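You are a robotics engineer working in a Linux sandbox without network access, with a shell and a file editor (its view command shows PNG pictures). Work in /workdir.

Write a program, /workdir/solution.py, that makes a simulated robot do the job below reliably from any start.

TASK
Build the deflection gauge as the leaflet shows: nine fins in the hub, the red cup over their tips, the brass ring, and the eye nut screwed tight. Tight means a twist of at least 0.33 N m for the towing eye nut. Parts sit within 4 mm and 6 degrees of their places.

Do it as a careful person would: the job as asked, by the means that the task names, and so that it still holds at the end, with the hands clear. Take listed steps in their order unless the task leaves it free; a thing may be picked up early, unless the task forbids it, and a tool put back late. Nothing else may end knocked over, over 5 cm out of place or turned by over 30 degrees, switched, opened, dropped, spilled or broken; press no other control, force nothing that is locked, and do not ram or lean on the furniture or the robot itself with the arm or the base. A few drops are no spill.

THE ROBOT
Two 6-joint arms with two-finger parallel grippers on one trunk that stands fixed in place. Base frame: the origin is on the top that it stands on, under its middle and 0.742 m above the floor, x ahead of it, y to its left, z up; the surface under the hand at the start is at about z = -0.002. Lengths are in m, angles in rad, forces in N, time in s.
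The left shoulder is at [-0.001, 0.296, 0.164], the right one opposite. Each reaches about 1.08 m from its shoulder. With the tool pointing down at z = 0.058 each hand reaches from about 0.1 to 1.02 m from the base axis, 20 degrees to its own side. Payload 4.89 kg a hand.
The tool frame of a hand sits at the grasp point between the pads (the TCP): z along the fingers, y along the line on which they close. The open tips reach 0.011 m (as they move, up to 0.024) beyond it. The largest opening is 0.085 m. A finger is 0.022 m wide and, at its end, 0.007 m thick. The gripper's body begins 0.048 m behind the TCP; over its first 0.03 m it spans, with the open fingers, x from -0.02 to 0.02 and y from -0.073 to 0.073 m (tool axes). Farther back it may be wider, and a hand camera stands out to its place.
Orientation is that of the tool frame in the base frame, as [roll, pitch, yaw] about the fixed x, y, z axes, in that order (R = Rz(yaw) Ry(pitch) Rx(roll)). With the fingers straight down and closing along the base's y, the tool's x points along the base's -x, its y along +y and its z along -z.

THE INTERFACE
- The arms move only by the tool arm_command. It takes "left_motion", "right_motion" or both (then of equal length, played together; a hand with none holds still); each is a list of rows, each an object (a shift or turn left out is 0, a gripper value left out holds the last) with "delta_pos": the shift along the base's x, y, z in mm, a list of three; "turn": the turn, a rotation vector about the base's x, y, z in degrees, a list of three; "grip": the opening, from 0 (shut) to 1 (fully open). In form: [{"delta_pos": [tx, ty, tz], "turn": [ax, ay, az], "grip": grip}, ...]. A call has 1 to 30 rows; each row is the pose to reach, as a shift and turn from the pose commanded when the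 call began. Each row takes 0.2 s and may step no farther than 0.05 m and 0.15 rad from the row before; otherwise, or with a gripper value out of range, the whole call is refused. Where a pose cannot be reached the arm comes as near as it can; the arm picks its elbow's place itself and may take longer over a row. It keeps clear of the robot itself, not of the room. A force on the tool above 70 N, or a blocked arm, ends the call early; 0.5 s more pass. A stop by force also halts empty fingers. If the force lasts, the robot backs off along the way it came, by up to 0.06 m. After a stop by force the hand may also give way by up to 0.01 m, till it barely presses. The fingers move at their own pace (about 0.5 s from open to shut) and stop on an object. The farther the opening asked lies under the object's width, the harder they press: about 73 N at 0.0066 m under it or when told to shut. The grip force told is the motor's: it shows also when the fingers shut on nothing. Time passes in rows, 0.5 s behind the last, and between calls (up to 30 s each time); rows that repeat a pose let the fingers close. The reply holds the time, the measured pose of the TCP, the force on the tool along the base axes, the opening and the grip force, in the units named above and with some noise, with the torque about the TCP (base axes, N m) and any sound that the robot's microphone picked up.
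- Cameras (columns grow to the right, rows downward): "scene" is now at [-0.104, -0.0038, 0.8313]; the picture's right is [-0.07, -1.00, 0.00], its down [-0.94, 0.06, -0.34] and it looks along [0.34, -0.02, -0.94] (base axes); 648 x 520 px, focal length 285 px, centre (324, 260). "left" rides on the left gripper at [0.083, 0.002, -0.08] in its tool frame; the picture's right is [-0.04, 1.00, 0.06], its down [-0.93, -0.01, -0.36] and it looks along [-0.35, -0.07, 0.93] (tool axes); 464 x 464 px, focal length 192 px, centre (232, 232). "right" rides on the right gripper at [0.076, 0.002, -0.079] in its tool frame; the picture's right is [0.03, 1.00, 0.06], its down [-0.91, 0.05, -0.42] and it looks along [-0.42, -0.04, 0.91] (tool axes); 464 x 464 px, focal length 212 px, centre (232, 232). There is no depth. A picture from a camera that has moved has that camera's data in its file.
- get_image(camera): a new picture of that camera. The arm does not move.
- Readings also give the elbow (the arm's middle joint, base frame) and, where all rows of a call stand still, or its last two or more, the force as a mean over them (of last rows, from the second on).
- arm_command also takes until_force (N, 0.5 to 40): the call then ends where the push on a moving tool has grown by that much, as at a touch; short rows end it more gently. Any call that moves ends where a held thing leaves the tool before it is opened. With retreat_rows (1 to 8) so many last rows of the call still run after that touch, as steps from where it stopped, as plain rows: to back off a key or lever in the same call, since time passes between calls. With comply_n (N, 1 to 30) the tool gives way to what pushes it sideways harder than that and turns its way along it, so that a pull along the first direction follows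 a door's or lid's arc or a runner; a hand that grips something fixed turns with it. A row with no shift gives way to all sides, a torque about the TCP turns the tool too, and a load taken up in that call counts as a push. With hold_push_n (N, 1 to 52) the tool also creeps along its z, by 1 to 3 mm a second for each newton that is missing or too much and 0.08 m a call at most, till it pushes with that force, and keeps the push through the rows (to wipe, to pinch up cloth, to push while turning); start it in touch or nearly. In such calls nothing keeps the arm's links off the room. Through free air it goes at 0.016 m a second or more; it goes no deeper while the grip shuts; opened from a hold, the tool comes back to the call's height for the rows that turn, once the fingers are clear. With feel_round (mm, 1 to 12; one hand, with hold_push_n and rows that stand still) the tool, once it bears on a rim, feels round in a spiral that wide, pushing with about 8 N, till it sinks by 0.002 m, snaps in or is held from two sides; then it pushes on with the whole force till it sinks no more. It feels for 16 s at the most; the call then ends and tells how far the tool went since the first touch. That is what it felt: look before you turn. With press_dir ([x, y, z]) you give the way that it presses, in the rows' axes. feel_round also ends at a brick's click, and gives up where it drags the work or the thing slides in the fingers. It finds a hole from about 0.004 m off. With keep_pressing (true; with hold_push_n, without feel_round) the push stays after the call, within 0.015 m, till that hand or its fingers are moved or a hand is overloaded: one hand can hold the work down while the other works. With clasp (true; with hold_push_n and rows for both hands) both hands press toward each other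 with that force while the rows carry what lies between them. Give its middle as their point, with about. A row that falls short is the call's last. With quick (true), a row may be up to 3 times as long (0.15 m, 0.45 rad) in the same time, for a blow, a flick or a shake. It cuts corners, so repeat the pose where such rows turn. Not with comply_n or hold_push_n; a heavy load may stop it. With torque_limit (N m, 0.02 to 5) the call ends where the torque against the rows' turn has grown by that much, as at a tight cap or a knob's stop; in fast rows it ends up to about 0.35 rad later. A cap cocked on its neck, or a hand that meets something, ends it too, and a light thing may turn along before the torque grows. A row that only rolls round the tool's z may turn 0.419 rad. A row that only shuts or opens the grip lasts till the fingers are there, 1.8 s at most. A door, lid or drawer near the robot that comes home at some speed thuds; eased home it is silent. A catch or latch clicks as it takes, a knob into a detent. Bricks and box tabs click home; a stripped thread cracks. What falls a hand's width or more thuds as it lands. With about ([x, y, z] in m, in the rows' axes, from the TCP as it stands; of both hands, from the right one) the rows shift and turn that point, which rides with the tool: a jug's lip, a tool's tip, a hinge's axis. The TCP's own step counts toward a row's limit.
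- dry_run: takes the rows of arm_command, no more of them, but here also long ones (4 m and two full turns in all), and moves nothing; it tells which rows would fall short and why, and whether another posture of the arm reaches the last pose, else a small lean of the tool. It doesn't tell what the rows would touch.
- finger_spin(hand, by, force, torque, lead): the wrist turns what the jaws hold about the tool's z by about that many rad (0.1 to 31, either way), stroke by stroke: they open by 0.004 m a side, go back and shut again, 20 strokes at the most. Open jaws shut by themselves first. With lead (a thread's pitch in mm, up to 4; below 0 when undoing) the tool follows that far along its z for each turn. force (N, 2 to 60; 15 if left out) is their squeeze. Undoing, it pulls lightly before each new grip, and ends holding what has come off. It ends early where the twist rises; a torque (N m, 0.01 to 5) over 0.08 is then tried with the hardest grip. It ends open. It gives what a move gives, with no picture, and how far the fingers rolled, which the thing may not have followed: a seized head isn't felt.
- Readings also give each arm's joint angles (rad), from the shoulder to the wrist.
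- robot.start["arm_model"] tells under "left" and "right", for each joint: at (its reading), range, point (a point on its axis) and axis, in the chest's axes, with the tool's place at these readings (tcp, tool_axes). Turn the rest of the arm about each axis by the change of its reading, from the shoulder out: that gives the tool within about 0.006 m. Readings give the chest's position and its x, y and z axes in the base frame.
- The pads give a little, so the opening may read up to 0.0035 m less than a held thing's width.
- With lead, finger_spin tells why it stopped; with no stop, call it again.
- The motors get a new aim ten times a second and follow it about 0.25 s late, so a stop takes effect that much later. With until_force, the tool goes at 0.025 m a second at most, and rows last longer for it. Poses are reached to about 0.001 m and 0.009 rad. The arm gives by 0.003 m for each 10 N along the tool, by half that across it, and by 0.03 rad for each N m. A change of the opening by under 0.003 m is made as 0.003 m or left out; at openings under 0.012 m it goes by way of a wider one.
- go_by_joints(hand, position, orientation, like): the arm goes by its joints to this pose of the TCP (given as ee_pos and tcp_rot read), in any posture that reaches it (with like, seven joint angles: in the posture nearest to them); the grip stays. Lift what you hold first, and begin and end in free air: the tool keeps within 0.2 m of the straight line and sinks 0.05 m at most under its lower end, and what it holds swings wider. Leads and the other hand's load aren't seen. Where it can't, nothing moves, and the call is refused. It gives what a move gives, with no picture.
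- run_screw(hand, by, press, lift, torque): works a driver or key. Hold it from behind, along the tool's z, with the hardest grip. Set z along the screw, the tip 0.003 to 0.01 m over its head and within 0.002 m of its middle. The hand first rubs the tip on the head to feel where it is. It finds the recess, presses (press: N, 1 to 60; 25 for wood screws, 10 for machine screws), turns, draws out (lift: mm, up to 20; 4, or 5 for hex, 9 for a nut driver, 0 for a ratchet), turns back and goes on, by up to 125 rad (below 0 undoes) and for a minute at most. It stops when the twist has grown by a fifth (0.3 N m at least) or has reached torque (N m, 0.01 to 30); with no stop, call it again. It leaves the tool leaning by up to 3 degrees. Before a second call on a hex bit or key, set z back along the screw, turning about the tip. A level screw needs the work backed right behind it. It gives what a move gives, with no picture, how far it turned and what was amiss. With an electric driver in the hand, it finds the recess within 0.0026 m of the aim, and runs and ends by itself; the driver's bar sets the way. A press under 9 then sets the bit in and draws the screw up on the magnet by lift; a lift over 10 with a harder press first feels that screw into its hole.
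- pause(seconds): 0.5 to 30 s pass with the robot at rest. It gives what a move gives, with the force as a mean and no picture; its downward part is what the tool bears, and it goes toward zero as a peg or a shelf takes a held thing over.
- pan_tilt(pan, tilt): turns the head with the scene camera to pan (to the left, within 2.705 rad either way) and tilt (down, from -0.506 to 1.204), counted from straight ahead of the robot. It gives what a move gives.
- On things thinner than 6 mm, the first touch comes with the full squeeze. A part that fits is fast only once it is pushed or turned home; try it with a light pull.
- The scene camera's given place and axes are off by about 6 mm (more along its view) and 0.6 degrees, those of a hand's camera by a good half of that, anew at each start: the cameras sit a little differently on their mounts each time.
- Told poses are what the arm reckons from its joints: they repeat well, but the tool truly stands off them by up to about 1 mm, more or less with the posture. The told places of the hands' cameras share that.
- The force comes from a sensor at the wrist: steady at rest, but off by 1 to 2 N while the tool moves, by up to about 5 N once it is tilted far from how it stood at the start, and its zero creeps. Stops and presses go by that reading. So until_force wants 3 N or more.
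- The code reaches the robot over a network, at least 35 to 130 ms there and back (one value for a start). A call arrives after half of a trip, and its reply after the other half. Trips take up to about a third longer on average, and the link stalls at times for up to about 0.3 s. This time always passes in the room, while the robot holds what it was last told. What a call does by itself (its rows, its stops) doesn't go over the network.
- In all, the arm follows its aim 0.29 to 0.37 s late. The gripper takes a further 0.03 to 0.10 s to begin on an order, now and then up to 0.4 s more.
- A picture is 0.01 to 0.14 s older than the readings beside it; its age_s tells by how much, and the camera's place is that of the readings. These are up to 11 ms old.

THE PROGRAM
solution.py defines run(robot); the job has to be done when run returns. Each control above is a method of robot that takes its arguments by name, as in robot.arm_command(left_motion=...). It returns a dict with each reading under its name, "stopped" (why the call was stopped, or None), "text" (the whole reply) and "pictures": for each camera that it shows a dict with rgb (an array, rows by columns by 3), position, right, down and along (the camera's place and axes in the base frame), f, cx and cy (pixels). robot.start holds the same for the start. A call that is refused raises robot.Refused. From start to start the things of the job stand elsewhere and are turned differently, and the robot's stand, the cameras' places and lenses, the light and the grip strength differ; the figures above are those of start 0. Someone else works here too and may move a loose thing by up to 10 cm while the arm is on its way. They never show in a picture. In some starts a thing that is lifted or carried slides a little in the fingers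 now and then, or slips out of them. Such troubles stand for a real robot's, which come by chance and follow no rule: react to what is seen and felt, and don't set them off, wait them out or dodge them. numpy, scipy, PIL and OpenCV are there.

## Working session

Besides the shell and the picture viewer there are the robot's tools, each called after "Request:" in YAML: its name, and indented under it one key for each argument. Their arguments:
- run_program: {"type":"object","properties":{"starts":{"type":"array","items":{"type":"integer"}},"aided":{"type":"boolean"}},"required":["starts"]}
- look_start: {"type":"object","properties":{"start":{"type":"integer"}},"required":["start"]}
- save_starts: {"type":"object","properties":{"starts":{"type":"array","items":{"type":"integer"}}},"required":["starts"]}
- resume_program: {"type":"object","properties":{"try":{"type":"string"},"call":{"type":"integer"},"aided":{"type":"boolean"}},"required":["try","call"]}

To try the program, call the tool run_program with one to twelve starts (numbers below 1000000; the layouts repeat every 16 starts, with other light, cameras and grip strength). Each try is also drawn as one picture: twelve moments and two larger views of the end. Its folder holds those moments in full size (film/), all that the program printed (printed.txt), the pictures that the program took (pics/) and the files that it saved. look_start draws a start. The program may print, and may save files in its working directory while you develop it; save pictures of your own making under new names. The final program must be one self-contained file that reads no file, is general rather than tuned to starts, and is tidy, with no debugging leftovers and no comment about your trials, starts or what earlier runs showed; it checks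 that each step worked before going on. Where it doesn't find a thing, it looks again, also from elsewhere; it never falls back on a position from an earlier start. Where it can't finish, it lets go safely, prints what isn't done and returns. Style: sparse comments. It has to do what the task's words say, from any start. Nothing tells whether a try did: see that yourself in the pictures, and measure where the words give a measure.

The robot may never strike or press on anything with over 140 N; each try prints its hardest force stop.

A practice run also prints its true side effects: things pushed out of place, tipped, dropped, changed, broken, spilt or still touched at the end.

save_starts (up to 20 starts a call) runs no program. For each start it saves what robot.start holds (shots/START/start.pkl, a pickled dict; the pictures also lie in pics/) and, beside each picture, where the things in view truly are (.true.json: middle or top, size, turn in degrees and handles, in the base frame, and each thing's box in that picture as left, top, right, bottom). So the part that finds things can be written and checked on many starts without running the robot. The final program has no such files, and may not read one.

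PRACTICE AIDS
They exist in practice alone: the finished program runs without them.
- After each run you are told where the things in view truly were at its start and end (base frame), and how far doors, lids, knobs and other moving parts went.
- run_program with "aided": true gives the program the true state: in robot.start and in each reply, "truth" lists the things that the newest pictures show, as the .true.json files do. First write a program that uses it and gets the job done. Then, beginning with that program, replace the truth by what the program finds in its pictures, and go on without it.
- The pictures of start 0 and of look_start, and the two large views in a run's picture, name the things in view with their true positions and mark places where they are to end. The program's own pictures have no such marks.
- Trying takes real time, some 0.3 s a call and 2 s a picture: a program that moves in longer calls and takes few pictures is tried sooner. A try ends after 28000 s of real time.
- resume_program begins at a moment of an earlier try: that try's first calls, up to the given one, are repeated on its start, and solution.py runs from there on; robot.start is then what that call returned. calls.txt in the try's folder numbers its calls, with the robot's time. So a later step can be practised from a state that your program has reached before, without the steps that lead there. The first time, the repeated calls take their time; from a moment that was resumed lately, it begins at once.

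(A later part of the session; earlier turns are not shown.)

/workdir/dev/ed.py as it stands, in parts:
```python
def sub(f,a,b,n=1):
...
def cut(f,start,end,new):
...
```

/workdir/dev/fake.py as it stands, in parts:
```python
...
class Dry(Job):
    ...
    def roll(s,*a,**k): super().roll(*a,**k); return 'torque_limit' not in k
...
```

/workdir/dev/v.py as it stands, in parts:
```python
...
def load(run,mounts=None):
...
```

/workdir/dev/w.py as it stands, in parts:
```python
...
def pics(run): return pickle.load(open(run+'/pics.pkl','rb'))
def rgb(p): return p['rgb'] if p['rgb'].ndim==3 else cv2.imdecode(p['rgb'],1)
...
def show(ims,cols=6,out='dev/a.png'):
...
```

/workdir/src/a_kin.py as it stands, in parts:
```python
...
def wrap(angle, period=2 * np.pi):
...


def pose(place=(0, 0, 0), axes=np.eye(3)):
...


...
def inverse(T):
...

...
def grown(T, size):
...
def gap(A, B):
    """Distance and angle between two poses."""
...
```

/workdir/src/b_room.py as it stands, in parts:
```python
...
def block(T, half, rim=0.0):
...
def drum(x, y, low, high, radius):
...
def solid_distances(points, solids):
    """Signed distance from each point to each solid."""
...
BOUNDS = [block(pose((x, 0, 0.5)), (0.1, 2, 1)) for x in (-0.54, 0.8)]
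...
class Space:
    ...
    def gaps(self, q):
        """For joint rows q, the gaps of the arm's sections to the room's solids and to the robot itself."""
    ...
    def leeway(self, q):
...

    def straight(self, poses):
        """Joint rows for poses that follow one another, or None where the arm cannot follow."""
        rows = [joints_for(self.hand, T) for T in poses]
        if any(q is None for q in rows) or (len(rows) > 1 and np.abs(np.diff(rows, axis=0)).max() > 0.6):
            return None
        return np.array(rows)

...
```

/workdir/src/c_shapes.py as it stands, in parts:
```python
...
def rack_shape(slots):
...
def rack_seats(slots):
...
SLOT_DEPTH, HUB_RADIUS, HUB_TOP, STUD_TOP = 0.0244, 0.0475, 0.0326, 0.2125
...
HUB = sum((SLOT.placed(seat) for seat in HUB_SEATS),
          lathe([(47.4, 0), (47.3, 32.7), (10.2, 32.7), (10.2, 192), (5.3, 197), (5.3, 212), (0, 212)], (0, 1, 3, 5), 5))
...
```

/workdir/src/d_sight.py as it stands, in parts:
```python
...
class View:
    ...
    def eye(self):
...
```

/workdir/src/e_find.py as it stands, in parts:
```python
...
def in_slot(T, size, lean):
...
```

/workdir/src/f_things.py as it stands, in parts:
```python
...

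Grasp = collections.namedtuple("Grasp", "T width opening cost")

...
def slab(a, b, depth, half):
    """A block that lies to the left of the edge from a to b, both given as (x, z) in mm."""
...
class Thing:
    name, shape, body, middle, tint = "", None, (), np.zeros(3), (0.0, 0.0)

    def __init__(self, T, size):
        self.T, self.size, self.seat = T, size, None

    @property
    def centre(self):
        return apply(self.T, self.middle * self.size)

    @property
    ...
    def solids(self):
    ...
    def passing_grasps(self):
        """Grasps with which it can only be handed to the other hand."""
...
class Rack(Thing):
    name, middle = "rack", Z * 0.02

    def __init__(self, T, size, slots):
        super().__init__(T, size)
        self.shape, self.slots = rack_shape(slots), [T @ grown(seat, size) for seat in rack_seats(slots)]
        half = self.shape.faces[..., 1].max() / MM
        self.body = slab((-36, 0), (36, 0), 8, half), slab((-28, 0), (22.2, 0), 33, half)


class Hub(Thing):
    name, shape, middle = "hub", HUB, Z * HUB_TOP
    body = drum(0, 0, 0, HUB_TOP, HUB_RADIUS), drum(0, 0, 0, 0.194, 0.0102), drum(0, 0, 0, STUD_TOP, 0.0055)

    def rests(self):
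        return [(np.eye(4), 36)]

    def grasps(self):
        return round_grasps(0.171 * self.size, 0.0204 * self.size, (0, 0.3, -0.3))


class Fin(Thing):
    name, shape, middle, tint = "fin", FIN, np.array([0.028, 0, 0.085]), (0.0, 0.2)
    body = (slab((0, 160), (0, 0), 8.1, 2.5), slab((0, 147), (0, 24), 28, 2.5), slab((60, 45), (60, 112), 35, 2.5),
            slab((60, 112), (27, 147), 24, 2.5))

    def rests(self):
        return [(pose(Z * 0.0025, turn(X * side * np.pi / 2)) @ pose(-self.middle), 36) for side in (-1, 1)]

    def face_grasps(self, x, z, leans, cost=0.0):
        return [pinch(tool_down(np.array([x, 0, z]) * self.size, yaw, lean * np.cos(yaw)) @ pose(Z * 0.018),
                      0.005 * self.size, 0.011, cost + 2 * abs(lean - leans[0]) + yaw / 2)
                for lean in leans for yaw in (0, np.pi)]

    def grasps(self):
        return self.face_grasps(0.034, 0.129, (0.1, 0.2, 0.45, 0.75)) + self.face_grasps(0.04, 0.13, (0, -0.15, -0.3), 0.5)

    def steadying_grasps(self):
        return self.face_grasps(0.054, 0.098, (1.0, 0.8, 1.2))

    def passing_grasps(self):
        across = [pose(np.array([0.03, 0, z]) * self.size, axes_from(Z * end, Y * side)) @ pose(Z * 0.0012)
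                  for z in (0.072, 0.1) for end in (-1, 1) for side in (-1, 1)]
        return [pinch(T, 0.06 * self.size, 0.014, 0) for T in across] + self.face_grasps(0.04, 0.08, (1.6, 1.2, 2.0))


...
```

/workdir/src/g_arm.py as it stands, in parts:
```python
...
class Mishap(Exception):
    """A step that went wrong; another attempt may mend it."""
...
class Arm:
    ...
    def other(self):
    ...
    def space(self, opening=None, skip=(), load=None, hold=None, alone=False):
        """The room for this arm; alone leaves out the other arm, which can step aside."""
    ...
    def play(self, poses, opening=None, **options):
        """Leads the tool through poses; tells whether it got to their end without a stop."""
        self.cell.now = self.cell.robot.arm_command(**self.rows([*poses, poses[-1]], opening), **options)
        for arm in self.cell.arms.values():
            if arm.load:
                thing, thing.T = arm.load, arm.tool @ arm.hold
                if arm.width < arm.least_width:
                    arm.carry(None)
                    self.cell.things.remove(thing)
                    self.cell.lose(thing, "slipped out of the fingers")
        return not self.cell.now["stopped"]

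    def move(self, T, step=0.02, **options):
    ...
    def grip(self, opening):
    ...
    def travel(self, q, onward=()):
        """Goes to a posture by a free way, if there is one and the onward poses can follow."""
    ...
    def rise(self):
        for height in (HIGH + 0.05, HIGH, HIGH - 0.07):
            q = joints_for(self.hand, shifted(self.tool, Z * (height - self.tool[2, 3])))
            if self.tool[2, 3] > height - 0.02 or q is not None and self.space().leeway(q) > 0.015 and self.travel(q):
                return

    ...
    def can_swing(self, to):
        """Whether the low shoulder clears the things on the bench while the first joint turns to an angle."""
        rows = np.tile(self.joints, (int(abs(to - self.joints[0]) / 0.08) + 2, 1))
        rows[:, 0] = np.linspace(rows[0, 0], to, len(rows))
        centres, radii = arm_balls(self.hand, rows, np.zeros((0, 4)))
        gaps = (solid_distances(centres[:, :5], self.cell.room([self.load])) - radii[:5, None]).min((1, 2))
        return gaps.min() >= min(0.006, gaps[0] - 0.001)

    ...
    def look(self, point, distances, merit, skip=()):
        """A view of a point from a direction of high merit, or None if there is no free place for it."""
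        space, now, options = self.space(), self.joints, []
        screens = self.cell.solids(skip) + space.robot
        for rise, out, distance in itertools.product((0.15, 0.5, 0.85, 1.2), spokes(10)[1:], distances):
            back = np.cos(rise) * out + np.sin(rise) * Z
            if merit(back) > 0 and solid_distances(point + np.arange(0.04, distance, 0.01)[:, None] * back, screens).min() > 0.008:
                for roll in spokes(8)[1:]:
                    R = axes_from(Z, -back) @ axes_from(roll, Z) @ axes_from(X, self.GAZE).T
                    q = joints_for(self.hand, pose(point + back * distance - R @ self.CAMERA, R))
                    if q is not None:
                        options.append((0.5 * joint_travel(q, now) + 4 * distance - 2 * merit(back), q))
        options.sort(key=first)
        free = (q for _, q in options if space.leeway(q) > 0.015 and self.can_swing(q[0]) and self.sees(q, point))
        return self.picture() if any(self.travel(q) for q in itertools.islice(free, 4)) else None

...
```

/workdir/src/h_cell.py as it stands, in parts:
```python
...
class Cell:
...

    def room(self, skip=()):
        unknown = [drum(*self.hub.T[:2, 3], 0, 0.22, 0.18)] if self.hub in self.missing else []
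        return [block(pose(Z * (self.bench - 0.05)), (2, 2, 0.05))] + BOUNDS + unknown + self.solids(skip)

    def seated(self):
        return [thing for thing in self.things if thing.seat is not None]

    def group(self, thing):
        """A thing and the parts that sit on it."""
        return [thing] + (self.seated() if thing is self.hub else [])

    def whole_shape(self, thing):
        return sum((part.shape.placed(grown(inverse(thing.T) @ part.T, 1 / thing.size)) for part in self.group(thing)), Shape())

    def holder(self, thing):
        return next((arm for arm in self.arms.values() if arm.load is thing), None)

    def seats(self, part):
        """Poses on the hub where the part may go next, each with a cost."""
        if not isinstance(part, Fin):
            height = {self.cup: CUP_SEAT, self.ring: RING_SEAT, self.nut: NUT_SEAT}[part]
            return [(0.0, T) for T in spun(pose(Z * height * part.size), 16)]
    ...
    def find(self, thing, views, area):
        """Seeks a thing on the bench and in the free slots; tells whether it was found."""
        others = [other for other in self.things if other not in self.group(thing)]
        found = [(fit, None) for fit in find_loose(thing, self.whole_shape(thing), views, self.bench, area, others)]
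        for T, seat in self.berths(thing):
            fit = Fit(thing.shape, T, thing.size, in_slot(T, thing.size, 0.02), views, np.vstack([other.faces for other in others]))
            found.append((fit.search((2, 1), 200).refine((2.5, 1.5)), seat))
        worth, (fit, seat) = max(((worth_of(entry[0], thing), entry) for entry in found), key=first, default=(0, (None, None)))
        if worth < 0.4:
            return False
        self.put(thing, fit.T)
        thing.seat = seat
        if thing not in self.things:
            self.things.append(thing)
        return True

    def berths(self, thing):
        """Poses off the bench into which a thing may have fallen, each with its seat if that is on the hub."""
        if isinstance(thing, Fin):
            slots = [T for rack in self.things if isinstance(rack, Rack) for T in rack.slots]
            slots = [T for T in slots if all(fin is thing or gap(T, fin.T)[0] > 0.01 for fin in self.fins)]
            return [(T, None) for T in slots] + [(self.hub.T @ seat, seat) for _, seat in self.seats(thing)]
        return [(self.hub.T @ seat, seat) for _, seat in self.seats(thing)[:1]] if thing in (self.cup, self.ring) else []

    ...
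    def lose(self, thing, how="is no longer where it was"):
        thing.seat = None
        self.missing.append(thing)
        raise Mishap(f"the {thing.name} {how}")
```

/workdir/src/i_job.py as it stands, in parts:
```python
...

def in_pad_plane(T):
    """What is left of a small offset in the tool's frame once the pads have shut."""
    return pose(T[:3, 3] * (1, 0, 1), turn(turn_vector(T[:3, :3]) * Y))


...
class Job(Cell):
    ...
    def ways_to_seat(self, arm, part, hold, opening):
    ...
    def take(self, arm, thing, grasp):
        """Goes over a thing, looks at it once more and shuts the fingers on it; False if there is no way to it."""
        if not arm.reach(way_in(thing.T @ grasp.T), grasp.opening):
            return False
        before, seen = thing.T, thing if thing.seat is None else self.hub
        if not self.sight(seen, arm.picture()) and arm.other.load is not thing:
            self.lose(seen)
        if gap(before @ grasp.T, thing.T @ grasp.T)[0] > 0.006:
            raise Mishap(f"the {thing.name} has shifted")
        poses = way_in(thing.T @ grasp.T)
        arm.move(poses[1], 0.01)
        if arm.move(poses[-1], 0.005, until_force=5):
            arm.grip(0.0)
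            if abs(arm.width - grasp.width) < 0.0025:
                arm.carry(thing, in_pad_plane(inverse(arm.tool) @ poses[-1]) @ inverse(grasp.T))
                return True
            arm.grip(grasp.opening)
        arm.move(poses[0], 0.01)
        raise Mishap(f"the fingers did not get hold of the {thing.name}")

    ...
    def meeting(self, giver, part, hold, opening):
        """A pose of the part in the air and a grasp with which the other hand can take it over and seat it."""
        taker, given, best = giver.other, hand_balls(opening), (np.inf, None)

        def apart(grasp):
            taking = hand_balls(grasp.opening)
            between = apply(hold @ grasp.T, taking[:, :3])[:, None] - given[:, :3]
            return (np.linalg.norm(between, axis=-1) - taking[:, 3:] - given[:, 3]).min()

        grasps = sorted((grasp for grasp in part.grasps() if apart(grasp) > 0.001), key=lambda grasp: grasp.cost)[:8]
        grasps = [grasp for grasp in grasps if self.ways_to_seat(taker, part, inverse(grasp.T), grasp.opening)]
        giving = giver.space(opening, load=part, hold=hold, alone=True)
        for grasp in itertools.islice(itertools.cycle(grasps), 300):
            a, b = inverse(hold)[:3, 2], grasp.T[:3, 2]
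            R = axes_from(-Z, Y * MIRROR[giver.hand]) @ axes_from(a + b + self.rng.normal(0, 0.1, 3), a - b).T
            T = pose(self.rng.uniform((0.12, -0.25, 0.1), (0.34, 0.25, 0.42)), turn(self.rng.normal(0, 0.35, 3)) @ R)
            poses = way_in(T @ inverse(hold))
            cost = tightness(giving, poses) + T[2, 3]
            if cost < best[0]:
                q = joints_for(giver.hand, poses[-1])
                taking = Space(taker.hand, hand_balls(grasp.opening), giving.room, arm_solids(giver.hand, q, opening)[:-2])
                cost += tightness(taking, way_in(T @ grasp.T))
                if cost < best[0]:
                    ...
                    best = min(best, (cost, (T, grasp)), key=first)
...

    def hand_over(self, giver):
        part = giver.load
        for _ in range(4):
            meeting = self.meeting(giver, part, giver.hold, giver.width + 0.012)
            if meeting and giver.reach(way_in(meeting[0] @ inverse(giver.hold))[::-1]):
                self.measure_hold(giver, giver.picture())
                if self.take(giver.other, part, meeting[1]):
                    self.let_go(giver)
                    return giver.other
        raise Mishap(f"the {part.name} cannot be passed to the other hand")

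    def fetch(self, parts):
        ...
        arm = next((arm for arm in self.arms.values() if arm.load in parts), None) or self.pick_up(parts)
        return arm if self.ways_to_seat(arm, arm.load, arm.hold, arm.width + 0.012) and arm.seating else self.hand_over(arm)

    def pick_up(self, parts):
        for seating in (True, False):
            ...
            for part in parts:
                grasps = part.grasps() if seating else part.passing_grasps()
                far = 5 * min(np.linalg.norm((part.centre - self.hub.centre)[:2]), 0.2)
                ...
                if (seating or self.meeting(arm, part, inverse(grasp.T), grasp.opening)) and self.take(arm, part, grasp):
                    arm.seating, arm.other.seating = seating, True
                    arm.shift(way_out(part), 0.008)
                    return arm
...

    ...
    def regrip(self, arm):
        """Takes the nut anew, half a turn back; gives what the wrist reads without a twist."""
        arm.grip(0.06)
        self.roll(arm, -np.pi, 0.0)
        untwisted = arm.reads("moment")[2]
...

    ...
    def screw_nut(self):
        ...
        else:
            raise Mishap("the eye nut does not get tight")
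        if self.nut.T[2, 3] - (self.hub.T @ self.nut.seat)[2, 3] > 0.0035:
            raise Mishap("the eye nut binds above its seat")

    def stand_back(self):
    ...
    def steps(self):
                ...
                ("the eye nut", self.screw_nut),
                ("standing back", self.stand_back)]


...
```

```bash
cd /workdir && cat dev/mk.sh dev/wrap.py dev/ed.py dev/w.py dev/fake.py dev/why.py dev/t.py; ls runs | tail -30
```

```text
#!/bin/bash
# mk.sh [final] | [-r RUN CALL] [extra.py]   (CALL: a step start or a picture's call)
cd /workdir
if [ "$1" = final ]; then cat src/?_*.py > solution.py; exit; fi
cat src/?_*.py dev/wrap.py > solution.py
if [ "$1" = -r ]; then python -c "
import pickle,zlib,base64
S=pickle.load(open('$2/state.pkl','rb'))
if $3 in S: s=S[$3]
else: s=(S[max([k for k in S if k<$3])][0] if S else 0,[p for p in pickle.load(open('$2/pics.pkl','rb')) if p['n']==$3][0]['state'])
print('RESUME=',base64.b64encode(zlib.compress(pickle.dumps(s)))); print('CTX[\"n\"]=$3')" >> solution.py; shift 3; fi
for f in "$@"; do cat $f >> solution.py; done
python -m py_compile solution.py


# ======== dev wrapper
import pickle,time,traceback,base64,zlib
np.set_printoptions(precision=4,suppress=True,linewidth=220)
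PICS=[];STATE={}; CTX={'n':0,'truth':[],'tag':'','job':None}
RESUME=None
def r1(v,k=1000): return np.round(np.asarray(v,float)*k,1)
def log(*a): print('%4d %6.1f'%(CTX['n'],CTX['job'].now['time_s']),*a)
class Spy:
    def __init__(s,r): s.r=r; s.start=r.start; s.Refused=r.Refused
    def __getattr__(s,name):
        f=getattr(s.r,name)
        def call(**kw):
            CTX['n']+=1
            try: r=f(**kw)
            except s.Refused as e: log('   REFUSED',name,str(e)[:200]); raise
            CTX['truth']=r.get('truth',CTX['truth'])
            if name=='get_image':
                p=dict(r['pictures'][kw['camera']]); j=CTX['job']
                p.update(cam=kw['camera'],tag=CTX['tag'],truth=CTX['truth'],n=CTX['n'],last={k:v for k,v in j.now.items() if k not in('pictures','truth','arm_model')},state=snapshot(j))
                p['rgb']=cv2.imencode('.png',p['rgb'])[1]; PICS.append(p)
            elif name=='dry_run':
                if 'every row' not in r['text']: log('   DRY',r['text'][:230].replace('\n',' '))
            else:
                x=[l for l in r['text'].split('\n') if not l.startswith(('left_','right_','time_s','chest','head','left joints','right joints')) and 'changed by as much' not in l]
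                if x: log('   NOTE',' | '.join(x)[:230])
            return r
        return call
def snapshot(j):
    if j.nut is None: return None
    allt=list(j.things)+[p for p in [j.hub,*j.fins,j.cup,j.ring,j.nut] if p not in j.things]
    return dict(bench=j.bench,things=[(type(t).__name__,t.T,t.size,t.seat,t in j.things,round((t.shape.faces[...,1].max()-.018)/RACK_PITCH*2+1)) for t in allt],
                arms={h:(a.mount.copy(),allt.index(a.load) if a.load else None,a.hold,a.least_width,a.seating) for h,a in j.arms.items()})
def restore(j,S):
    j.bench=S['bench']; allt=[]; j.things=[]; j.fins=[]
    for k,T,s,seat,there,slots in S['things']:
        t=Rack(T,s,slots) if k=='Rack' else globals()[k](T,s); t.seat=seat; allt.append(t)
        if there: j.things.append(t)
        if k=='Fin': j.fins.append(t)
        elif k in('Hub','Cup','Ring','Nut'): setattr(j,k.lower(),t)
    for h,(m,i,hold,lw,se) in S['arms'].items():
        a=j.arms[h]; a.mount[:]=m; a.load=None if i is None else allt[i]; a.hold=hold; a.least_width=lw; a.seating=se
TC={'fin':('gauge fin',(.03,0,.08)),'hub':('hub',(0,0,.1063)),'red cup':('cup',(0,0,.0153)),'brass ring':('ring',(0,0,.005)),'eye nut':('nut',(0,0,.029))}
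def vs_truth(t):
    name,c=TC[t.name]; c=apply(t.T,np.array(c)*t.size); C=[x for x in CTX['truth'] if name in x['name']]
    if not C: return ''
    x=min(C,key=lambda x:np.linalg.norm(c-x['centre']))
    return 'TRUE-own %s tilt %d/%d'%(r1(t.T[:3,:3].T@(x['centre']-c)),x['tilt'],np.degrees(np.arccos(np.clip(t.T[2,2],-1,1))))
def trace(cls,name,after,before=None):
    f=getattr(cls,name)
    def g(s,*a,**k):
        b=before(s,*a,**k) if before else None
        r=f(s,*a,**k); after(s,r,b,*a,**k); return r
    setattr(cls,name,g)
LAST={}
trace(Fit,'refine',lambda s,r,b,*a,**k:LAST.update(fit=s))
_worth=worth_of
def worth_of(f,t): w=_worth(f,t); LAST['worth']=w; LAST['best']=max(LAST.get('best',0),w); return w
def delta(A,B): D_=inverse(A)@B; return '%s %s'%(r1(D_[:3,3]),r1(np.degrees(turn_vector(D_[:3,:3])),1))
def fs(): return 'pic %d score %.2f n %d'%(len(PICS)-1,LAST['fit'].score,LAST['fit'].count)
trace(Cell,'sight',lambda s,r,b,t,v:log('  sight',t.name,r,'worth %.2f'%LAST['worth'],fs(),delta(b,LAST['fit'].T),vs_truth(t)),lambda s,t,v:t.T)
trace(Cell,'find',lambda s,r,b,t,*a:log('  find',t.name,r,'worth %.2f'%LAST['best'],t.centre,'pic',len(PICS)-1,vs_truth(t)),lambda *a:LAST.update(best=0))
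trace(Job,'measure_hold',lambda s,r,b,a,v,*x:log('  hold',a.hand,'by',v.hand,delta(b,a.hold),vs_truth(a.load)),lambda s,a,*x:a.hold)
trace(Job,'trim_hold',lambda s,r,b,a,v,*x:log('  trim',a.hand,fs(),delta(b,a.hold),vs_truth(a.load)),lambda s,a,*x:a.hold)
trace(Job,'slid',lambda s,r,b,a,v:log('  slid pic %d score %.2f n %d'%(len(PICS)-1,r.score,r.count),delta(a.load.T,r.T),vs_truth(a.load)))
trace(Job,'roll',lambda s,r,b,a,an,*x,**k:an>0 and log('  roll %.2f'%an,r,'h %.1f'%((s.nut.T[2,3]-s.hub.T[2,3]-NUT_SEAT*s.nut.size)*1000),'F',a.reads('contact_force'),'M',a.reads('moment'),'w %.1f'%(a.width*1000)))
trace(Job,'lower',lambda s,r,b,a,*x:log('  lower %.1f'%(r*1000),'stop',bool(s.now['stopped']),'F',r1(a.load.T[:3,:3].T@(a.reads('contact_force')-b),1),'M',r1(a.load.T[:3,:3].T@a.reads('moment'),100)),lambda s,a,*x:a.reads('contact_force'))
trace(Job,'take',lambda s,r,b,a,t,g:log(' take',a.hand,t.name,r,'cost %.2f'%g.cost,t.centre,'w %.1f/%.1f'%(a.width*1000,g.width*1000),'F',a.reads('contact_force'),a.reads('grasp_force')))
trace(Arm,'look',lambda s,r,b,*a,**k:log('  look',s.hand,r and r.eye))
def run(robot):
    job=CTX['job']=Job(Spy(robot)); t0=time.process_time()
    try:
        first=0
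        if RESUME: first,S=pickle.loads(zlib.decompress(base64.b64decode(RESUME))); restore(job,S)
        else:
            CTX['tag']='survey'; job.survey(); log('bench %.1f size %.3f'%(job.bench*1000,job.hub.size),vs_truth(job.hub))
        if 'experiment' in globals(): return experiment(job)
        for k,(name,step) in list(enumerate(job.steps()))[first:]:
            STATE[CTX['n']]=(k,snapshot(job)); CTX['tag']=name; log('STEP',name,'cpu %.0f'%(time.process_time()-t0)); job.attempt(step)
        STATE[CTX['n']]=(k+1,snapshot(job)); log('DONE')
    except Exception: log('FAILED',traceback.format_exc()[-700:])
    finally:
        pickle.dump(PICS,open('pics.pkl','wb')); pickle.dump(STATE,open('state.pkl','wb'))
        open('log.txt','w').write('\n'.join(LINES)+'\n'); _print('\n'.join(l[:200] for l in LINES if 'Trying' in l or 'DONE' in l)[-600:],*[l[-300:] for l in LINES if 'FAILED' in l])
LINES=[]; _print=print
def print(*a): LINES.append(' '.join(map(str,a)))
def sub(f,a,b,n=1):
    s=open(f).read(); assert s.count(a)>=1,(f,a); open(f,'w').write(s.replace(a,b) if n==0 else s.replace(a,b,n))
def cut(f,start,end,new):
    s=open(f).read(); i=s.index(start); j=s.index(end,i) if end else len(s); open(f,'w').write(s[:i]+new+s[j:])
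A,B,C,D_,E,F,G,H,I=sorted(__import__('glob').glob('src/?_*.py'))[:9]
import pickle,sys,time,glob,os
for f in sorted(glob.glob('src/?_*.py')): exec(compile(open(f).read(),f,'exec'))
exec(open('dev/wrap.py').read().split("LAST={}")[0])
D=np.radians
def rballs(last):
    out=[]
    for h in HANDS:
        c,r=arm_balls(h,np.delete(last[h+'_joint angles'],2),hand_balls(float(np.clip(last[h+'_width'],0,.085)))); out.append(np.column_stack([c[0],r]))
    return np.vstack(out)
def pics(run): return pickle.load(open(run+'/pics.pkl','rb'))
def rgb(p): return p['rgb'] if p['rgb'].ndim==3 else cv2.imdecode(p['rgb'],1)
class Dummy: Refused=ValueError
def moment(p):
    "job and view as they were at a picture"
    d=Dummy(); d.start=p['last']; j=Job(d)
    if p.get('state'): restore(j,p['state'])
    v=View({**p,'rgb':rgb(p)},p['cam'],j.arms[p['cam']].mount,rballs(p['last'])); v.p=p; CTX['truth']=p['truth']; CTX['job']=j
    return j,v
def overlay(v,items,size=300,blockers=None,pad=12):
    P=[v.project(apply(T,v.outline(sh,T,s,blockers)[0]*s)) for sh,T,s in items]; A=np.vstack(P)
    if len(A)<4: return None
    c=(A.min(0)+A.max(0))/2; K=size/(np.ptp(A,axis=0).max()+2*pad)
    im=cv2.warpAffine(v.rgb.astype(np.uint8),np.array([[K,0,size/2-K*c[0]],[0,K,size/2-K*c[1]]]),(size,size),flags=cv2.INTER_CUBIC)
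    for p,col in zip(P,itertools.cycle([(0,255,255),(255,0,255),(0,255,0),(0,0,255)])):
        for x in (p-c)*K+size/2: cv2.circle(im,(int(x[0]*16),int(x[1]*16)),12,col,-1,cv2.LINE_AA,4)
    return im
def show(ims,cols=6,out='dev/a.png'):
    ims=[i for i in ims if i is not None]; h=max(i.shape[0] for i in ims); w=max(i.shape[1] for i in ims); cols=min(cols,len(ims))
    ims=[np.pad(i if i.ndim==3 else np.dstack([i]*3),((0,h-i.shape[0]),(0,w-i.shape[1]),(0,0))) for i in ims]
    while len(ims)%cols: ims.append(ims[0]*0)
    cv2.imwrite(out,np.vstack([np.hstack(ims[i:i+cols]) for i in range(0,len(ims),cols)])[...,::-1])
# kinematic stand-in: planning only, perception = belief
import sys,glob,pickle,time,traceback
for f in sorted(glob.glob('src/?_*.py')): exec(compile(open(f).read(),f,'exec'))
np.set_printoptions(precision=3,suppress=True,linewidth=200)
class Fake:
    class Refused(Exception): pass
    def __init__(s,last):
        s.q={h:np.delete(last[h+'_joint angles'],2) for h in HANDS}; s.w={h:.016 for h in HANDS}; s.t=0; s.calls=0; s.start=s.reply(); s.want={}
    def reply(s,stopped=None):
        r={'stopped':stopped,'time_s':s.t,'text':''}
        for h in HANDS:
            T=tool_at(h,s.q[h]); r.update({h+'_ee_pos':T[:3,3],h+'_tcp_rot':Rotation.from_matrix(T[:3,:3]).as_euler('xyz'),h+'_joint angles':np.insert(s.q[h],2,0),h+'_width':s.w[h],h+'_contact_force':np.zeros(3),h+'_moment':np.zeros(3)})
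        return r
    def poses(s,kw):
        h=[k for k in kw if k.endswith('_motion')][0][:-7]; A=tool_at(h,s.q[h]); rows=kw[h+'_motion']; assert len(rows)<=30,len(rows)
        return h,[A]+[pose(A[:3,3]+np.array(r['delta_pos'])*MM,turn(np.radians(r['turn']))@A[:3,:3]) for r in rows],rows
    def dry_run(s,**kw):
        h,P,_=s.poses(kw); return {'text':'every row' if all(joints_for(h,T) is not None for T in P[1:]) else 'no'}
    def arm_command(s,**kw):
        h,P,rows=s.poses(kw); s.calls+=1; s.t+=.2*len(rows)+.6
        g=np.array([gap(A,B) for A,B in zip(P,P[1:])]).max(0); assert g[0]<=.05 and g[1]<=.42,g
        s.q[h]=joints_for(h,P[-1]); assert s.q[h] is not None
        if 'grip' in rows[-1]: s.w[h]=rows[-1]['grip']*FULL_OPEN or s.want[h]
        return s.reply()
class Dry(Job):
    def sight(s,t,v): return True
    def measure_hold(s,*a): pass
    def trim_hold(s,*a): pass
    def slid(s,a,v): return a.load
    def catch_thread(s,arm,home,mouth,_): arm.move(shifted(home,Z*.003)); u=arm.roll_left; s.roll(arm,u/2); s.roll(arm,u/2); return True
    def roll(s,*a,**k): super().roll(*a,**k); return 'torque_limit' not in k
    def pull_tight(s,*a): return True
    def lower(s,arm,home,heights,force): arm.move(home); s.now['stopped']='x'; return 0.
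    def take(s,arm,t,g):
        s.robot.want[arm.hand]=g.width; r=super().take(arm,t,g); s.notes.append('%s%s%s'%(arm.hand[0].upper(),'%.1f'%g.cost if g.cost else '','' if r else '!')); return r
Arm.picture=lambda s:None
SURV=sorted(glob.glob('runs/01[45]_*'),key=lambda r:int(r.split('start')[1])%16)
def make(r):
    z,th,last=pickle.load(open(r+'/scene.pkl','rb')); j=Dry(Fake(last)); j.bench=z; j.notes=[]
    for k,T,s,slots in th:
        t=Rack(T,s,slots) if k=='Rack' else globals()[k](T,s); j.things.append(t)
        if k=='Fin': j.fins.append(t)
        elif k in('Hub','Cup','Ring','Nut'): setattr(j,k.lower(),t)
    return j
def play(j,name):
    t0=time.time(); h0=j.hub.T[:2,3].copy(); ok=True
    try:
        for n,step in j.steps():
            step(); j.notes.append('|')
    except Mishap as e: j.notes.append('FAIL %s: %s'%(n,e)); ok=False
    print(name,h0,j.hub.T[:2,3],''.join(j.notes),'sim %d calls %d cpu %d'%(j.robot.t,j.robot.calls,time.time()-t0),flush=True); return ok
if __name__=='__main__':
    for r in eval('SURV[%s]'%sys.argv[1]): play(make(r),r[14:])
exec(open('dev/fake.py').read().replace("__main__","x"))
def names(j,skip): return ['bench','wall','wall']+['%s%d.%d'%(t.name,i,k) for i,t in enumerate(j.things) if t not in skip for k in range(len(t.body))]
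def why(j,a,f,P,op):
    sp=a.space(op,[f],alone=True); q=sp.straight(P)
    if q is None: return 'noIK'
    ro,rb=sp.gaps(q); i=np.unravel_index(ro.argmin(),(len(P),3,len(sp.room))); k=rb.argmin()%rb.shape[1]
    return '%.1f room %.0f p%d sec%d %s; robot %.0f sec%d #%d swing %d'%(tightness(sp,P),ro.min()*1000,i[0],i[1],names(j,[f])[i[2]],rb.min()*1000,k//9,k%9,a.can_swing(q[0,0]))
def explain(j,f,G):
    print('  part',f.centre,round(np.degrees(yaw_of(f.T))),f.T[:3,2],[a.joints[0] for a in j.arms.values()])
    for g in G: print('   %.1f'%g.cost,' || '.join(why(j,a,f,way_in(f.T@g.T),g.opening) for a in j.arms.values()))
exec(open('dev/w.py').read())
def all_round(fit):
    d=(fit.points-Fin.middle)/(.03,1,.08); s=(np.arctan2(d[:,2],d[:,0])/np.pi*4+4).astype(int)%8
    return np.sort(np.bincount(s,fit.support,8)/(np.bincount(s,minlength=8)+4))
ims=[]
for run,ks in(('020_start4',(18,19,20)),('020_start4',(57,58,59)),('020_start7',(50,51,52)),('020_start4',(51,52,53))):
    P=pics('runs/'+run); j=moment(P[ks[0]])[0]; V=[moment(P[k])[1] for k in ks]
    fin=[f for f in j.fins if f not in j.things]; fin=fin[0] if fin else Fin(pose((.2,.25,0)),j.hub.size); c=fin.centre
    others=[t for t in j.things if t is not fin]; t=time.time()
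    F=find_stray_fin(V,fin.size,np.append(c[:2]-.2,j.bench-.004),np.append(c[:2]+.2,.2),j.solids([fin])+TRUNK+FEET['left']+FEET['right'],j.blockers([fin]))
    F.sort(key=lambda f:-all_round(f)[:5].mean()); print(run,ks,[len(v.segments) for v in V],round(time.time()-t,1))
    for f in F[:5]:
        fin.T=f.T; print('   %.2f %.2f %d'%(all_round(f)[:5].mean(),f.score,f.count),vs_truth(fin))
012_start0
013_start0
014_start13
014_start15
014_start4
014_start7
015_start0
015_start1
015_start10
015_start11
015_start14
015_start18
015_start3
015_start5
015_start6
015_start8
015_start9
016_start0
016_start1
016_start3
016_start5
017_start5
018_start5
019_start5
020_start0
020_start1
020_start13
020_start3
020_start4
020_start7
```

```bash
cd /workdir && export OMP_NUM_THREADS=1 OPENBLAS_NUM_THREADS=1 && grep -n "NOTE\|Trying" runs/020_start{3,4,7}/log.txt | grep -i "left the\|slip\|Trying" | cut -c1-260 | head -20; cat > dev/t1.py <<'E'
exec(open('dev/w.py').read())
ims=[]
for run,ks in(('020_start4',(18,19,20)),('020_start7',(50,51,52))):
    P=pics('runs/'+run); ims+=[rgb(P[k]) for k in ks]
show(ims,3)
E
python dev/t1.py
```

```text
runs/020_start3/log.txt:99: 257  490.2    NOTE stopped in row 8 (right hand): the held thing left the tool; the commanded pose is now the measured one
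runs/020_start3/log.txt:100:Trying again: the red cup slipped out of the fingers.
runs/020_start3/log.txt:126: 323  602.4    NOTE stopped in row 8 (left hand): the held thing left the tool; the commanded pose is now the measured one
runs/020_start3/log.txt:127:Trying again: the eye nut slipped out of the fingers.
runs/020_start3/log.txt:166:Trying again: the eye nut binds above its seat.
runs/020_start3/log.txt:171:Trying again: the eye nut binds above its seat.
runs/020_start3/log.txt:176:Trying again: the eye nut binds above its seat.
runs/020_start3/log.txt:180:Trying again: the eye nut binds above its seat.
runs/020_start4/log.txt:17:  58  129.0    NOTE stopped in row 8 (right hand): the held thing left the tool; the commanded pose is now the measured one
runs/020_start4/log.txt:18:Trying again: the fin slipped out of the fingers.
runs/020_start4/log.txt:79:Trying again: the fin is no longer where it was.
runs/020_start4/log.txt:106: 262  487.2    NOTE stopped in row 6 (right hand): the held thing left the tool; the commanded pose is now the measured one
runs/020_start4/log.txt:107:Trying again: the fin slipped out of the fingers.
runs/020_start4/log.txt:121:Trying again: no hand can get at the fin.
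runs/020_start4/log.txt:122:Trying again: no hand can get at the fin.
runs/020_start4/log.txt:123:Trying again: no hand can get at the fin.
runs/020_start7/log.txt:98: 261  534.9    NOTE stopped in row 8 (left hand): the held thing left the tool; the commanded pose is now the measured one
runs/020_start7/log.txt:99:Trying again: the fin slipped out of the fingers.
runs/020_start7/log.txt:107:Trying again: no hand can get at the fin.
runs/020_start7/log.txt:108:Trying again: no hand can get at the fin.
```

View /workdir/dev/a.png

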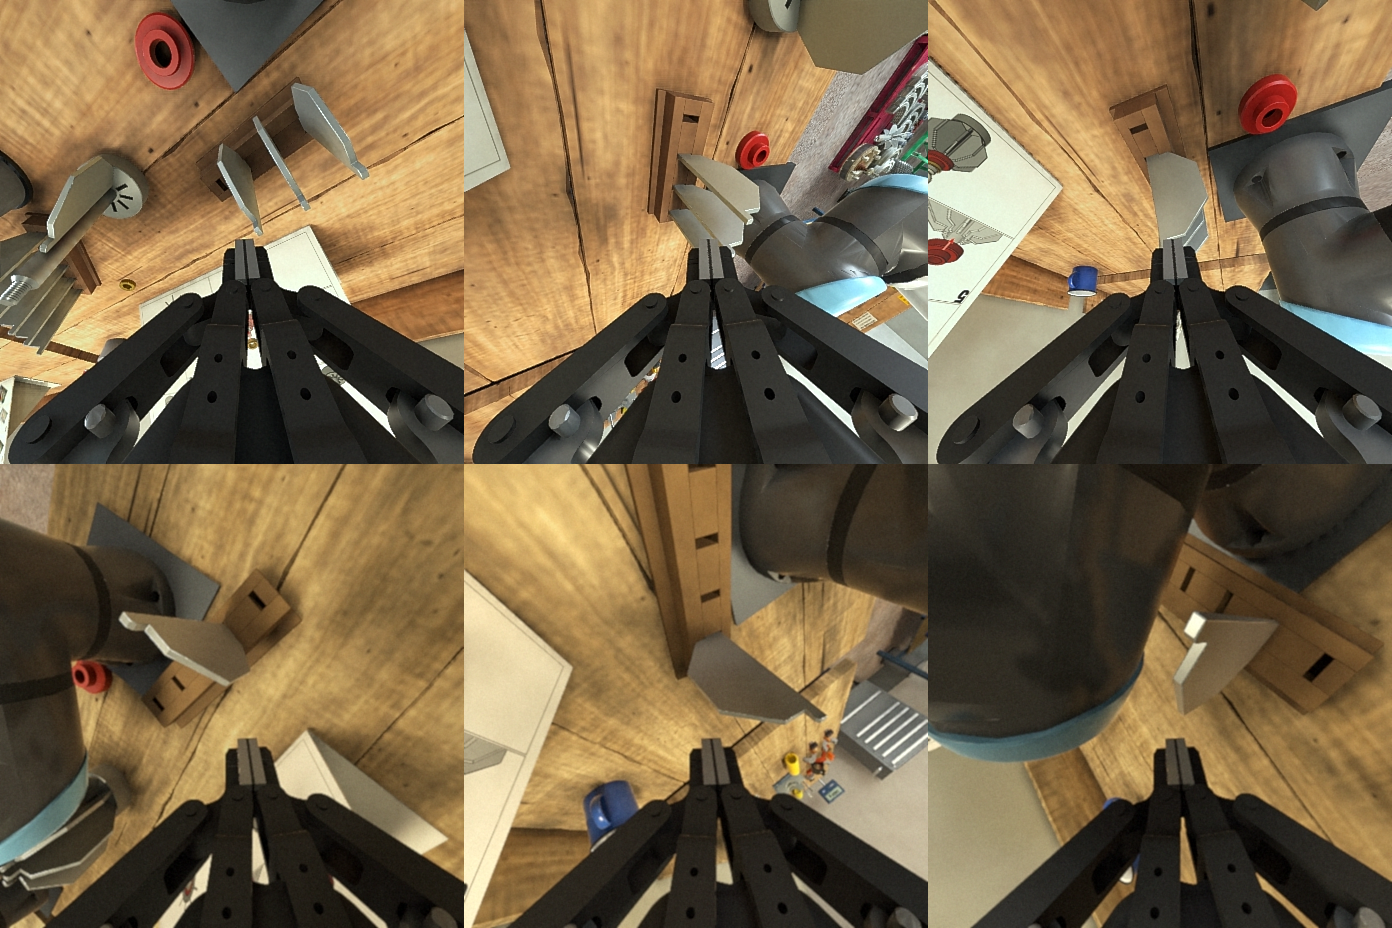

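```bash
cd /workdir && cp -r src dev/src_020 && cat > dev/e.py <<'E'
exec(open('dev/ed.py').read())
# --- room
sub(B,'''    def straight(self, poses):''','''    def admits(self, q, start, margin):
        """Whether joint rows q keep a margin, or at least the gaps that the arm has at the start."""
        return all(np.all(g >= np.minimum(least - 0.001, margin)) for g, least in zip(self.gaps(q), self.gaps(start)))

    def straight(self, poses):''')
# --- things
sub(F,'''"T width opening cost")''','''"T width opening cost seating", defaults=[True])''')
sub(F,'''        self.shape, self.slots = rack_shape(slots), [T @ grown(seat, size) for seat in rack_seats(slots)]
''','''        self.shape, self.slots = rack_shape(slots), [grown(seat, size) for seat in rack_seats(slots)]
''')
sub(F,'''slab((-28, 0), (22.2, 0), 33, half)
''','''slab((-28, 0), (22.2, 0), 33, half)

    def rests(self):
        return [(np.eye(4), 72)]
''')
sub(F,'''name, middle = "rack", Z * 0.02''','''name, middle = "rack", Z * HUB_TOP''')
# --- arm
sub(G,'''q is not None and self.space().leeway(q) > 0.015 and self.travel(q):''','''q is not None and self.space().admits(q, self.joints, 0.015) and self.travel(q):''')
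sub(G,'''if space.leeway(q) > 0.015 and self.can_swing(q[0])''','''if space.admits(q, now, 0.018) and self.can_swing(q[0])''')
sub(G,'''        gaps = (solid_distances(centres[:, :5], self.cell.room([self.load])) - radii[:5, None]).min((1, 2))
        return gaps.min() >= min(0.006, gaps[0] - 0.001)''','''        gaps = (solid_distances(centres[:, :5], self.cell.room([self.load])) - radii[:5, None]).min(1)
        return np.all(gaps >= np.minimum(0.006, gaps[0] - 0.001))''')
sub(G,'''                    self.cell.things.remove(thing)
''','')
# --- cell
cut(H,'''    def room(self''','''    def whole_shape''','''    def room(self, skip=()):
        """The bench, the things on it, and the space in which a missing thing may well be."""
        unknown = [drum(*thing.centre[:2], 0, high, radius) for thing in self.missing for high, radius in thing.scatter]
        return [block(pose(Z * (self.bench - 0.05)), (2, 2, 0.05))] + BOUNDS + unknown + self.solids(skip)

    def seated(self):
        return [thing for thing in self.things if thing.seat is not None]

    def racks(self):
        return [thing for thing in self.things if isinstance(thing, Rack)]

    def fins_at(self, T):
        return [fin for fin in self.fins if fin in self.things and not self.holder(fin) and gap(T, fin.T)[0] < 0.012]

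    def group(self, thing):
        """A thing and the parts that sit on it."""
        if isinstance(thing, Rack):
            return [thing] + [fin for slot in thing.slots for fin in self.fins_at(thing.T @ slot)]
        return [thing] + (self.seated() if thing is self.hub else [])

''')
sub(F,'''    name, shape, body, middle, tint = "", None, (), np.zeros(3), (0.0, 0.0)
''','''    name, shape, body, middle, tint, scatter = "", None, (), np.zeros(3), (0.0, 0.0), ()
''')
sub(F,'''    name, shape, middle = "hub", HUB, Z * HUB_TOP
''','''    name, shape, middle, scatter = "hub", HUB, Z * HUB_TOP, [(0.22, 0.18)]
''')
sub(F,'''(0.0, 0.2)
''','''(0.0, 0.2)
    scatter = (0.19, 0.06), (0.14, 0.11), (0.08, 0.2)
''')
sub(H,'''            slots = [T for rack in self.things if isinstance(rack, Rack) for T in rack.slots]
            slots = [T for T in slots if all(fin is thing or gap(T, fin.T)[0] > 0.01 for fin in self.fins)]
''','''            slots = [rack.T @ slot for rack in self.racks() for slot in rack.slots]
            slots = [T for T in slots if self.fins_at(T) in ([], [thing])]
''')
sub(H,'''in_slot(T, thing.size, 0.02), views''','''in_slot(T, thing.size, 0.08), views''')
sub(H,'''        thing.seat = None
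        self.missing.append(thing)''','''        thing.seat = None
        self.things.remove(thing)
        self.missing.append(thing)''')
# --- job
cut(I,'''        grasps = sorted((grasp for grasp in part.grasps()''','''        giving = ''','''        grasps = sorted((grasp for grasp in part.grasps() if apart(grasp) > 0.001), key=lambda grasp: grasp.cost)[:8]
        grasps = [grasp for grasp in grasps if self.ways_to_seat(taker, part, inverse(grasp.T), grasp.opening)]
        grasps = grasps or [grasp for grasp in passing(part) if apart(grasp) > 0.001]
''')
sub(I,'''def in_pad_plane(T):''','''def passing(part):
    return [grasp._replace(seating=False) for grasp in part.passing_grasps()]


def in_pad_plane(T):''')
cut(I,'''        return arm if self.ways_to_seat(arm''','''    def pick_up''','''        for _ in range(4):
            if arm.seating and self.ways_to_seat(arm, arm.load, arm.hold, arm.width + 0.012):
                return arm
            arm = self.hand_over(arm)
        raise Mishap(f"neither hand can bring the {arm.load.name} to its place")

''')
sub(I,'''part.grasps() if seating else part.passing_grasps()''','''part.grasps() if seating else passing(part)''')
sub(I,'''                    arm.seating, arm.other.seating = seating, True
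''','')
sub(I,'''@ inverse(grasp.T))
                return True''','''@ inverse(grasp.T))
                arm.seating = grasp.seating
                return True''')
sub(I,'''        arm.grip(0.06)
        self.roll(arm, -np.pi, 0.0)''','''        held = arm.tool
        arm.grip(0.06)
        arm.move(held)
        self.roll(arm, -np.pi, 0.0)''')
sub(I,'''            raise Mishap("the eye nut does not get tight")
        if self.nut''','''            raise Mishap("the eye nut does not get tight")

    def check_nut(self):
        if self.nut''')
sub(I,'''                ("standing back", self.stand_back)]''','''                ("seating the eye nut on the ring", self.check_nut),
                ("standing back", self.stand_back)]''')
sub('dev/wrap.py',"return dict(bench=j.bench,","return dict(missing=[allt.index(t) for t in j.missing],bench=j.bench,")
sub('dev/wrap.py',"    for h,(m,i,hold,lw,se) in S","    j.missing=[allt[i] for i in S.get('missing',[])]\n    for h,(m,i,hold,lw,se) in S")
E
python dev/e.py && export OMP_NUM_THREADS=1 OPENBLAS_NUM_THREADS=1 && (python dev/fake.py 0::2 > dev/f0.txt 2>&1 & python dev/fake.py 1::2 > dev/f1.txt 2>&1; wait; cat dev/f0.txt dev/f1.txt | cut -c1-230)
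```

```text
Traceback (most recent call last):
  File "/workdir/dev/fake.py", line 53, in <module>
    for r in eval('SURV[%s]'%sys.argv[1]): play(make(r),r[14:])
                                           ~~~~^^^^^^^^^^^^^^^^
  File "/workdir/dev/fake.py", line 49, in play
    step(); j.notes.append('|')
    ~~~~^^
  File "src/i_job.py", line 255, in set_fins
    self.set_part([fin for fin in self.fins if fin.seat is None], self.poke_fin)
    ~~~~~~~~~~~~~^^^^^^^^^^^^^^^^^^^^^^^^^^^^^^^^^^^^^^^^^^^^^^^^^^^^^^^^^^^^^^^
  File "src/i_job.py", line 250, in set_part
    arm = self.seat_part(parts, push_home)
  File "src/i_job.py", line 207, in seat_part
    arm = self.fetch(parts)
  File "src/i_job.py", line 142, in fetch
    arm = next((arm for arm in self.arms.values() if arm.load in parts), None) or self.pick_up(parts)
                                                                                  ~~~~~~~~~~~~^^^^^^^
  File "src/i_job.py", line 155, in pick_up
    for cost, arm, _, grasp in self.ways_to_grip(part, grasps, self.arms.values(), way_out(part))[:24 // len(parts) + 3]:
                               ~~~~~~~~~~~~~~~~~^^^^^^^^^^^^^^^^^^^^^^^^^^^^^^^^^^^^^^^^^^^^^^^^^
  File "src/i_job.py", line 66, in ways_to_grip
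    spaces = {opening: arm.space(opening, [thing], alone=not arm.other.load) for _, _, opening, _ in grasps}
                                                                                 ^^^^^^^^^^^^^^^^
ValueError: too many values to unpack (expected 4)
Traceback (most recent call last):
  File "/workdir/dev/fake.py", line 53, in <module>
    for r in eval('SURV[%s]'%sys.argv[1]): play(make(r),r[14:])
                                           ~~~~^^^^^^^^^^^^^^^^
  File "/workdir/dev/fake.py", line 49, in play
    step(); j.notes.append('|')
    ~~~~^^
  File "src/i_job.py", line 351, in place_hub
    for _, arm, _, grasp in self.ways_to_grip(hub, hub.grasps(), self.arms.values(), Z * 0.01)[:30]:
                            ~~~~~~~~~~~~~~~~~^^^^^^^^^^^^^^^^^^^^^^^^^^^^^^^^^^^^^^^^^^^^^^^^^
  File "src/i_job.py", line 66, in ways_to_grip
    spaces = {opening: arm.space(opening, [thing], alone=not arm.other.load) for _, _, opening, _ in grasps}
                                                                                 ^^^^^^^^^^^^^^^^
ValueError: too many values to unpack (expected 4)
```

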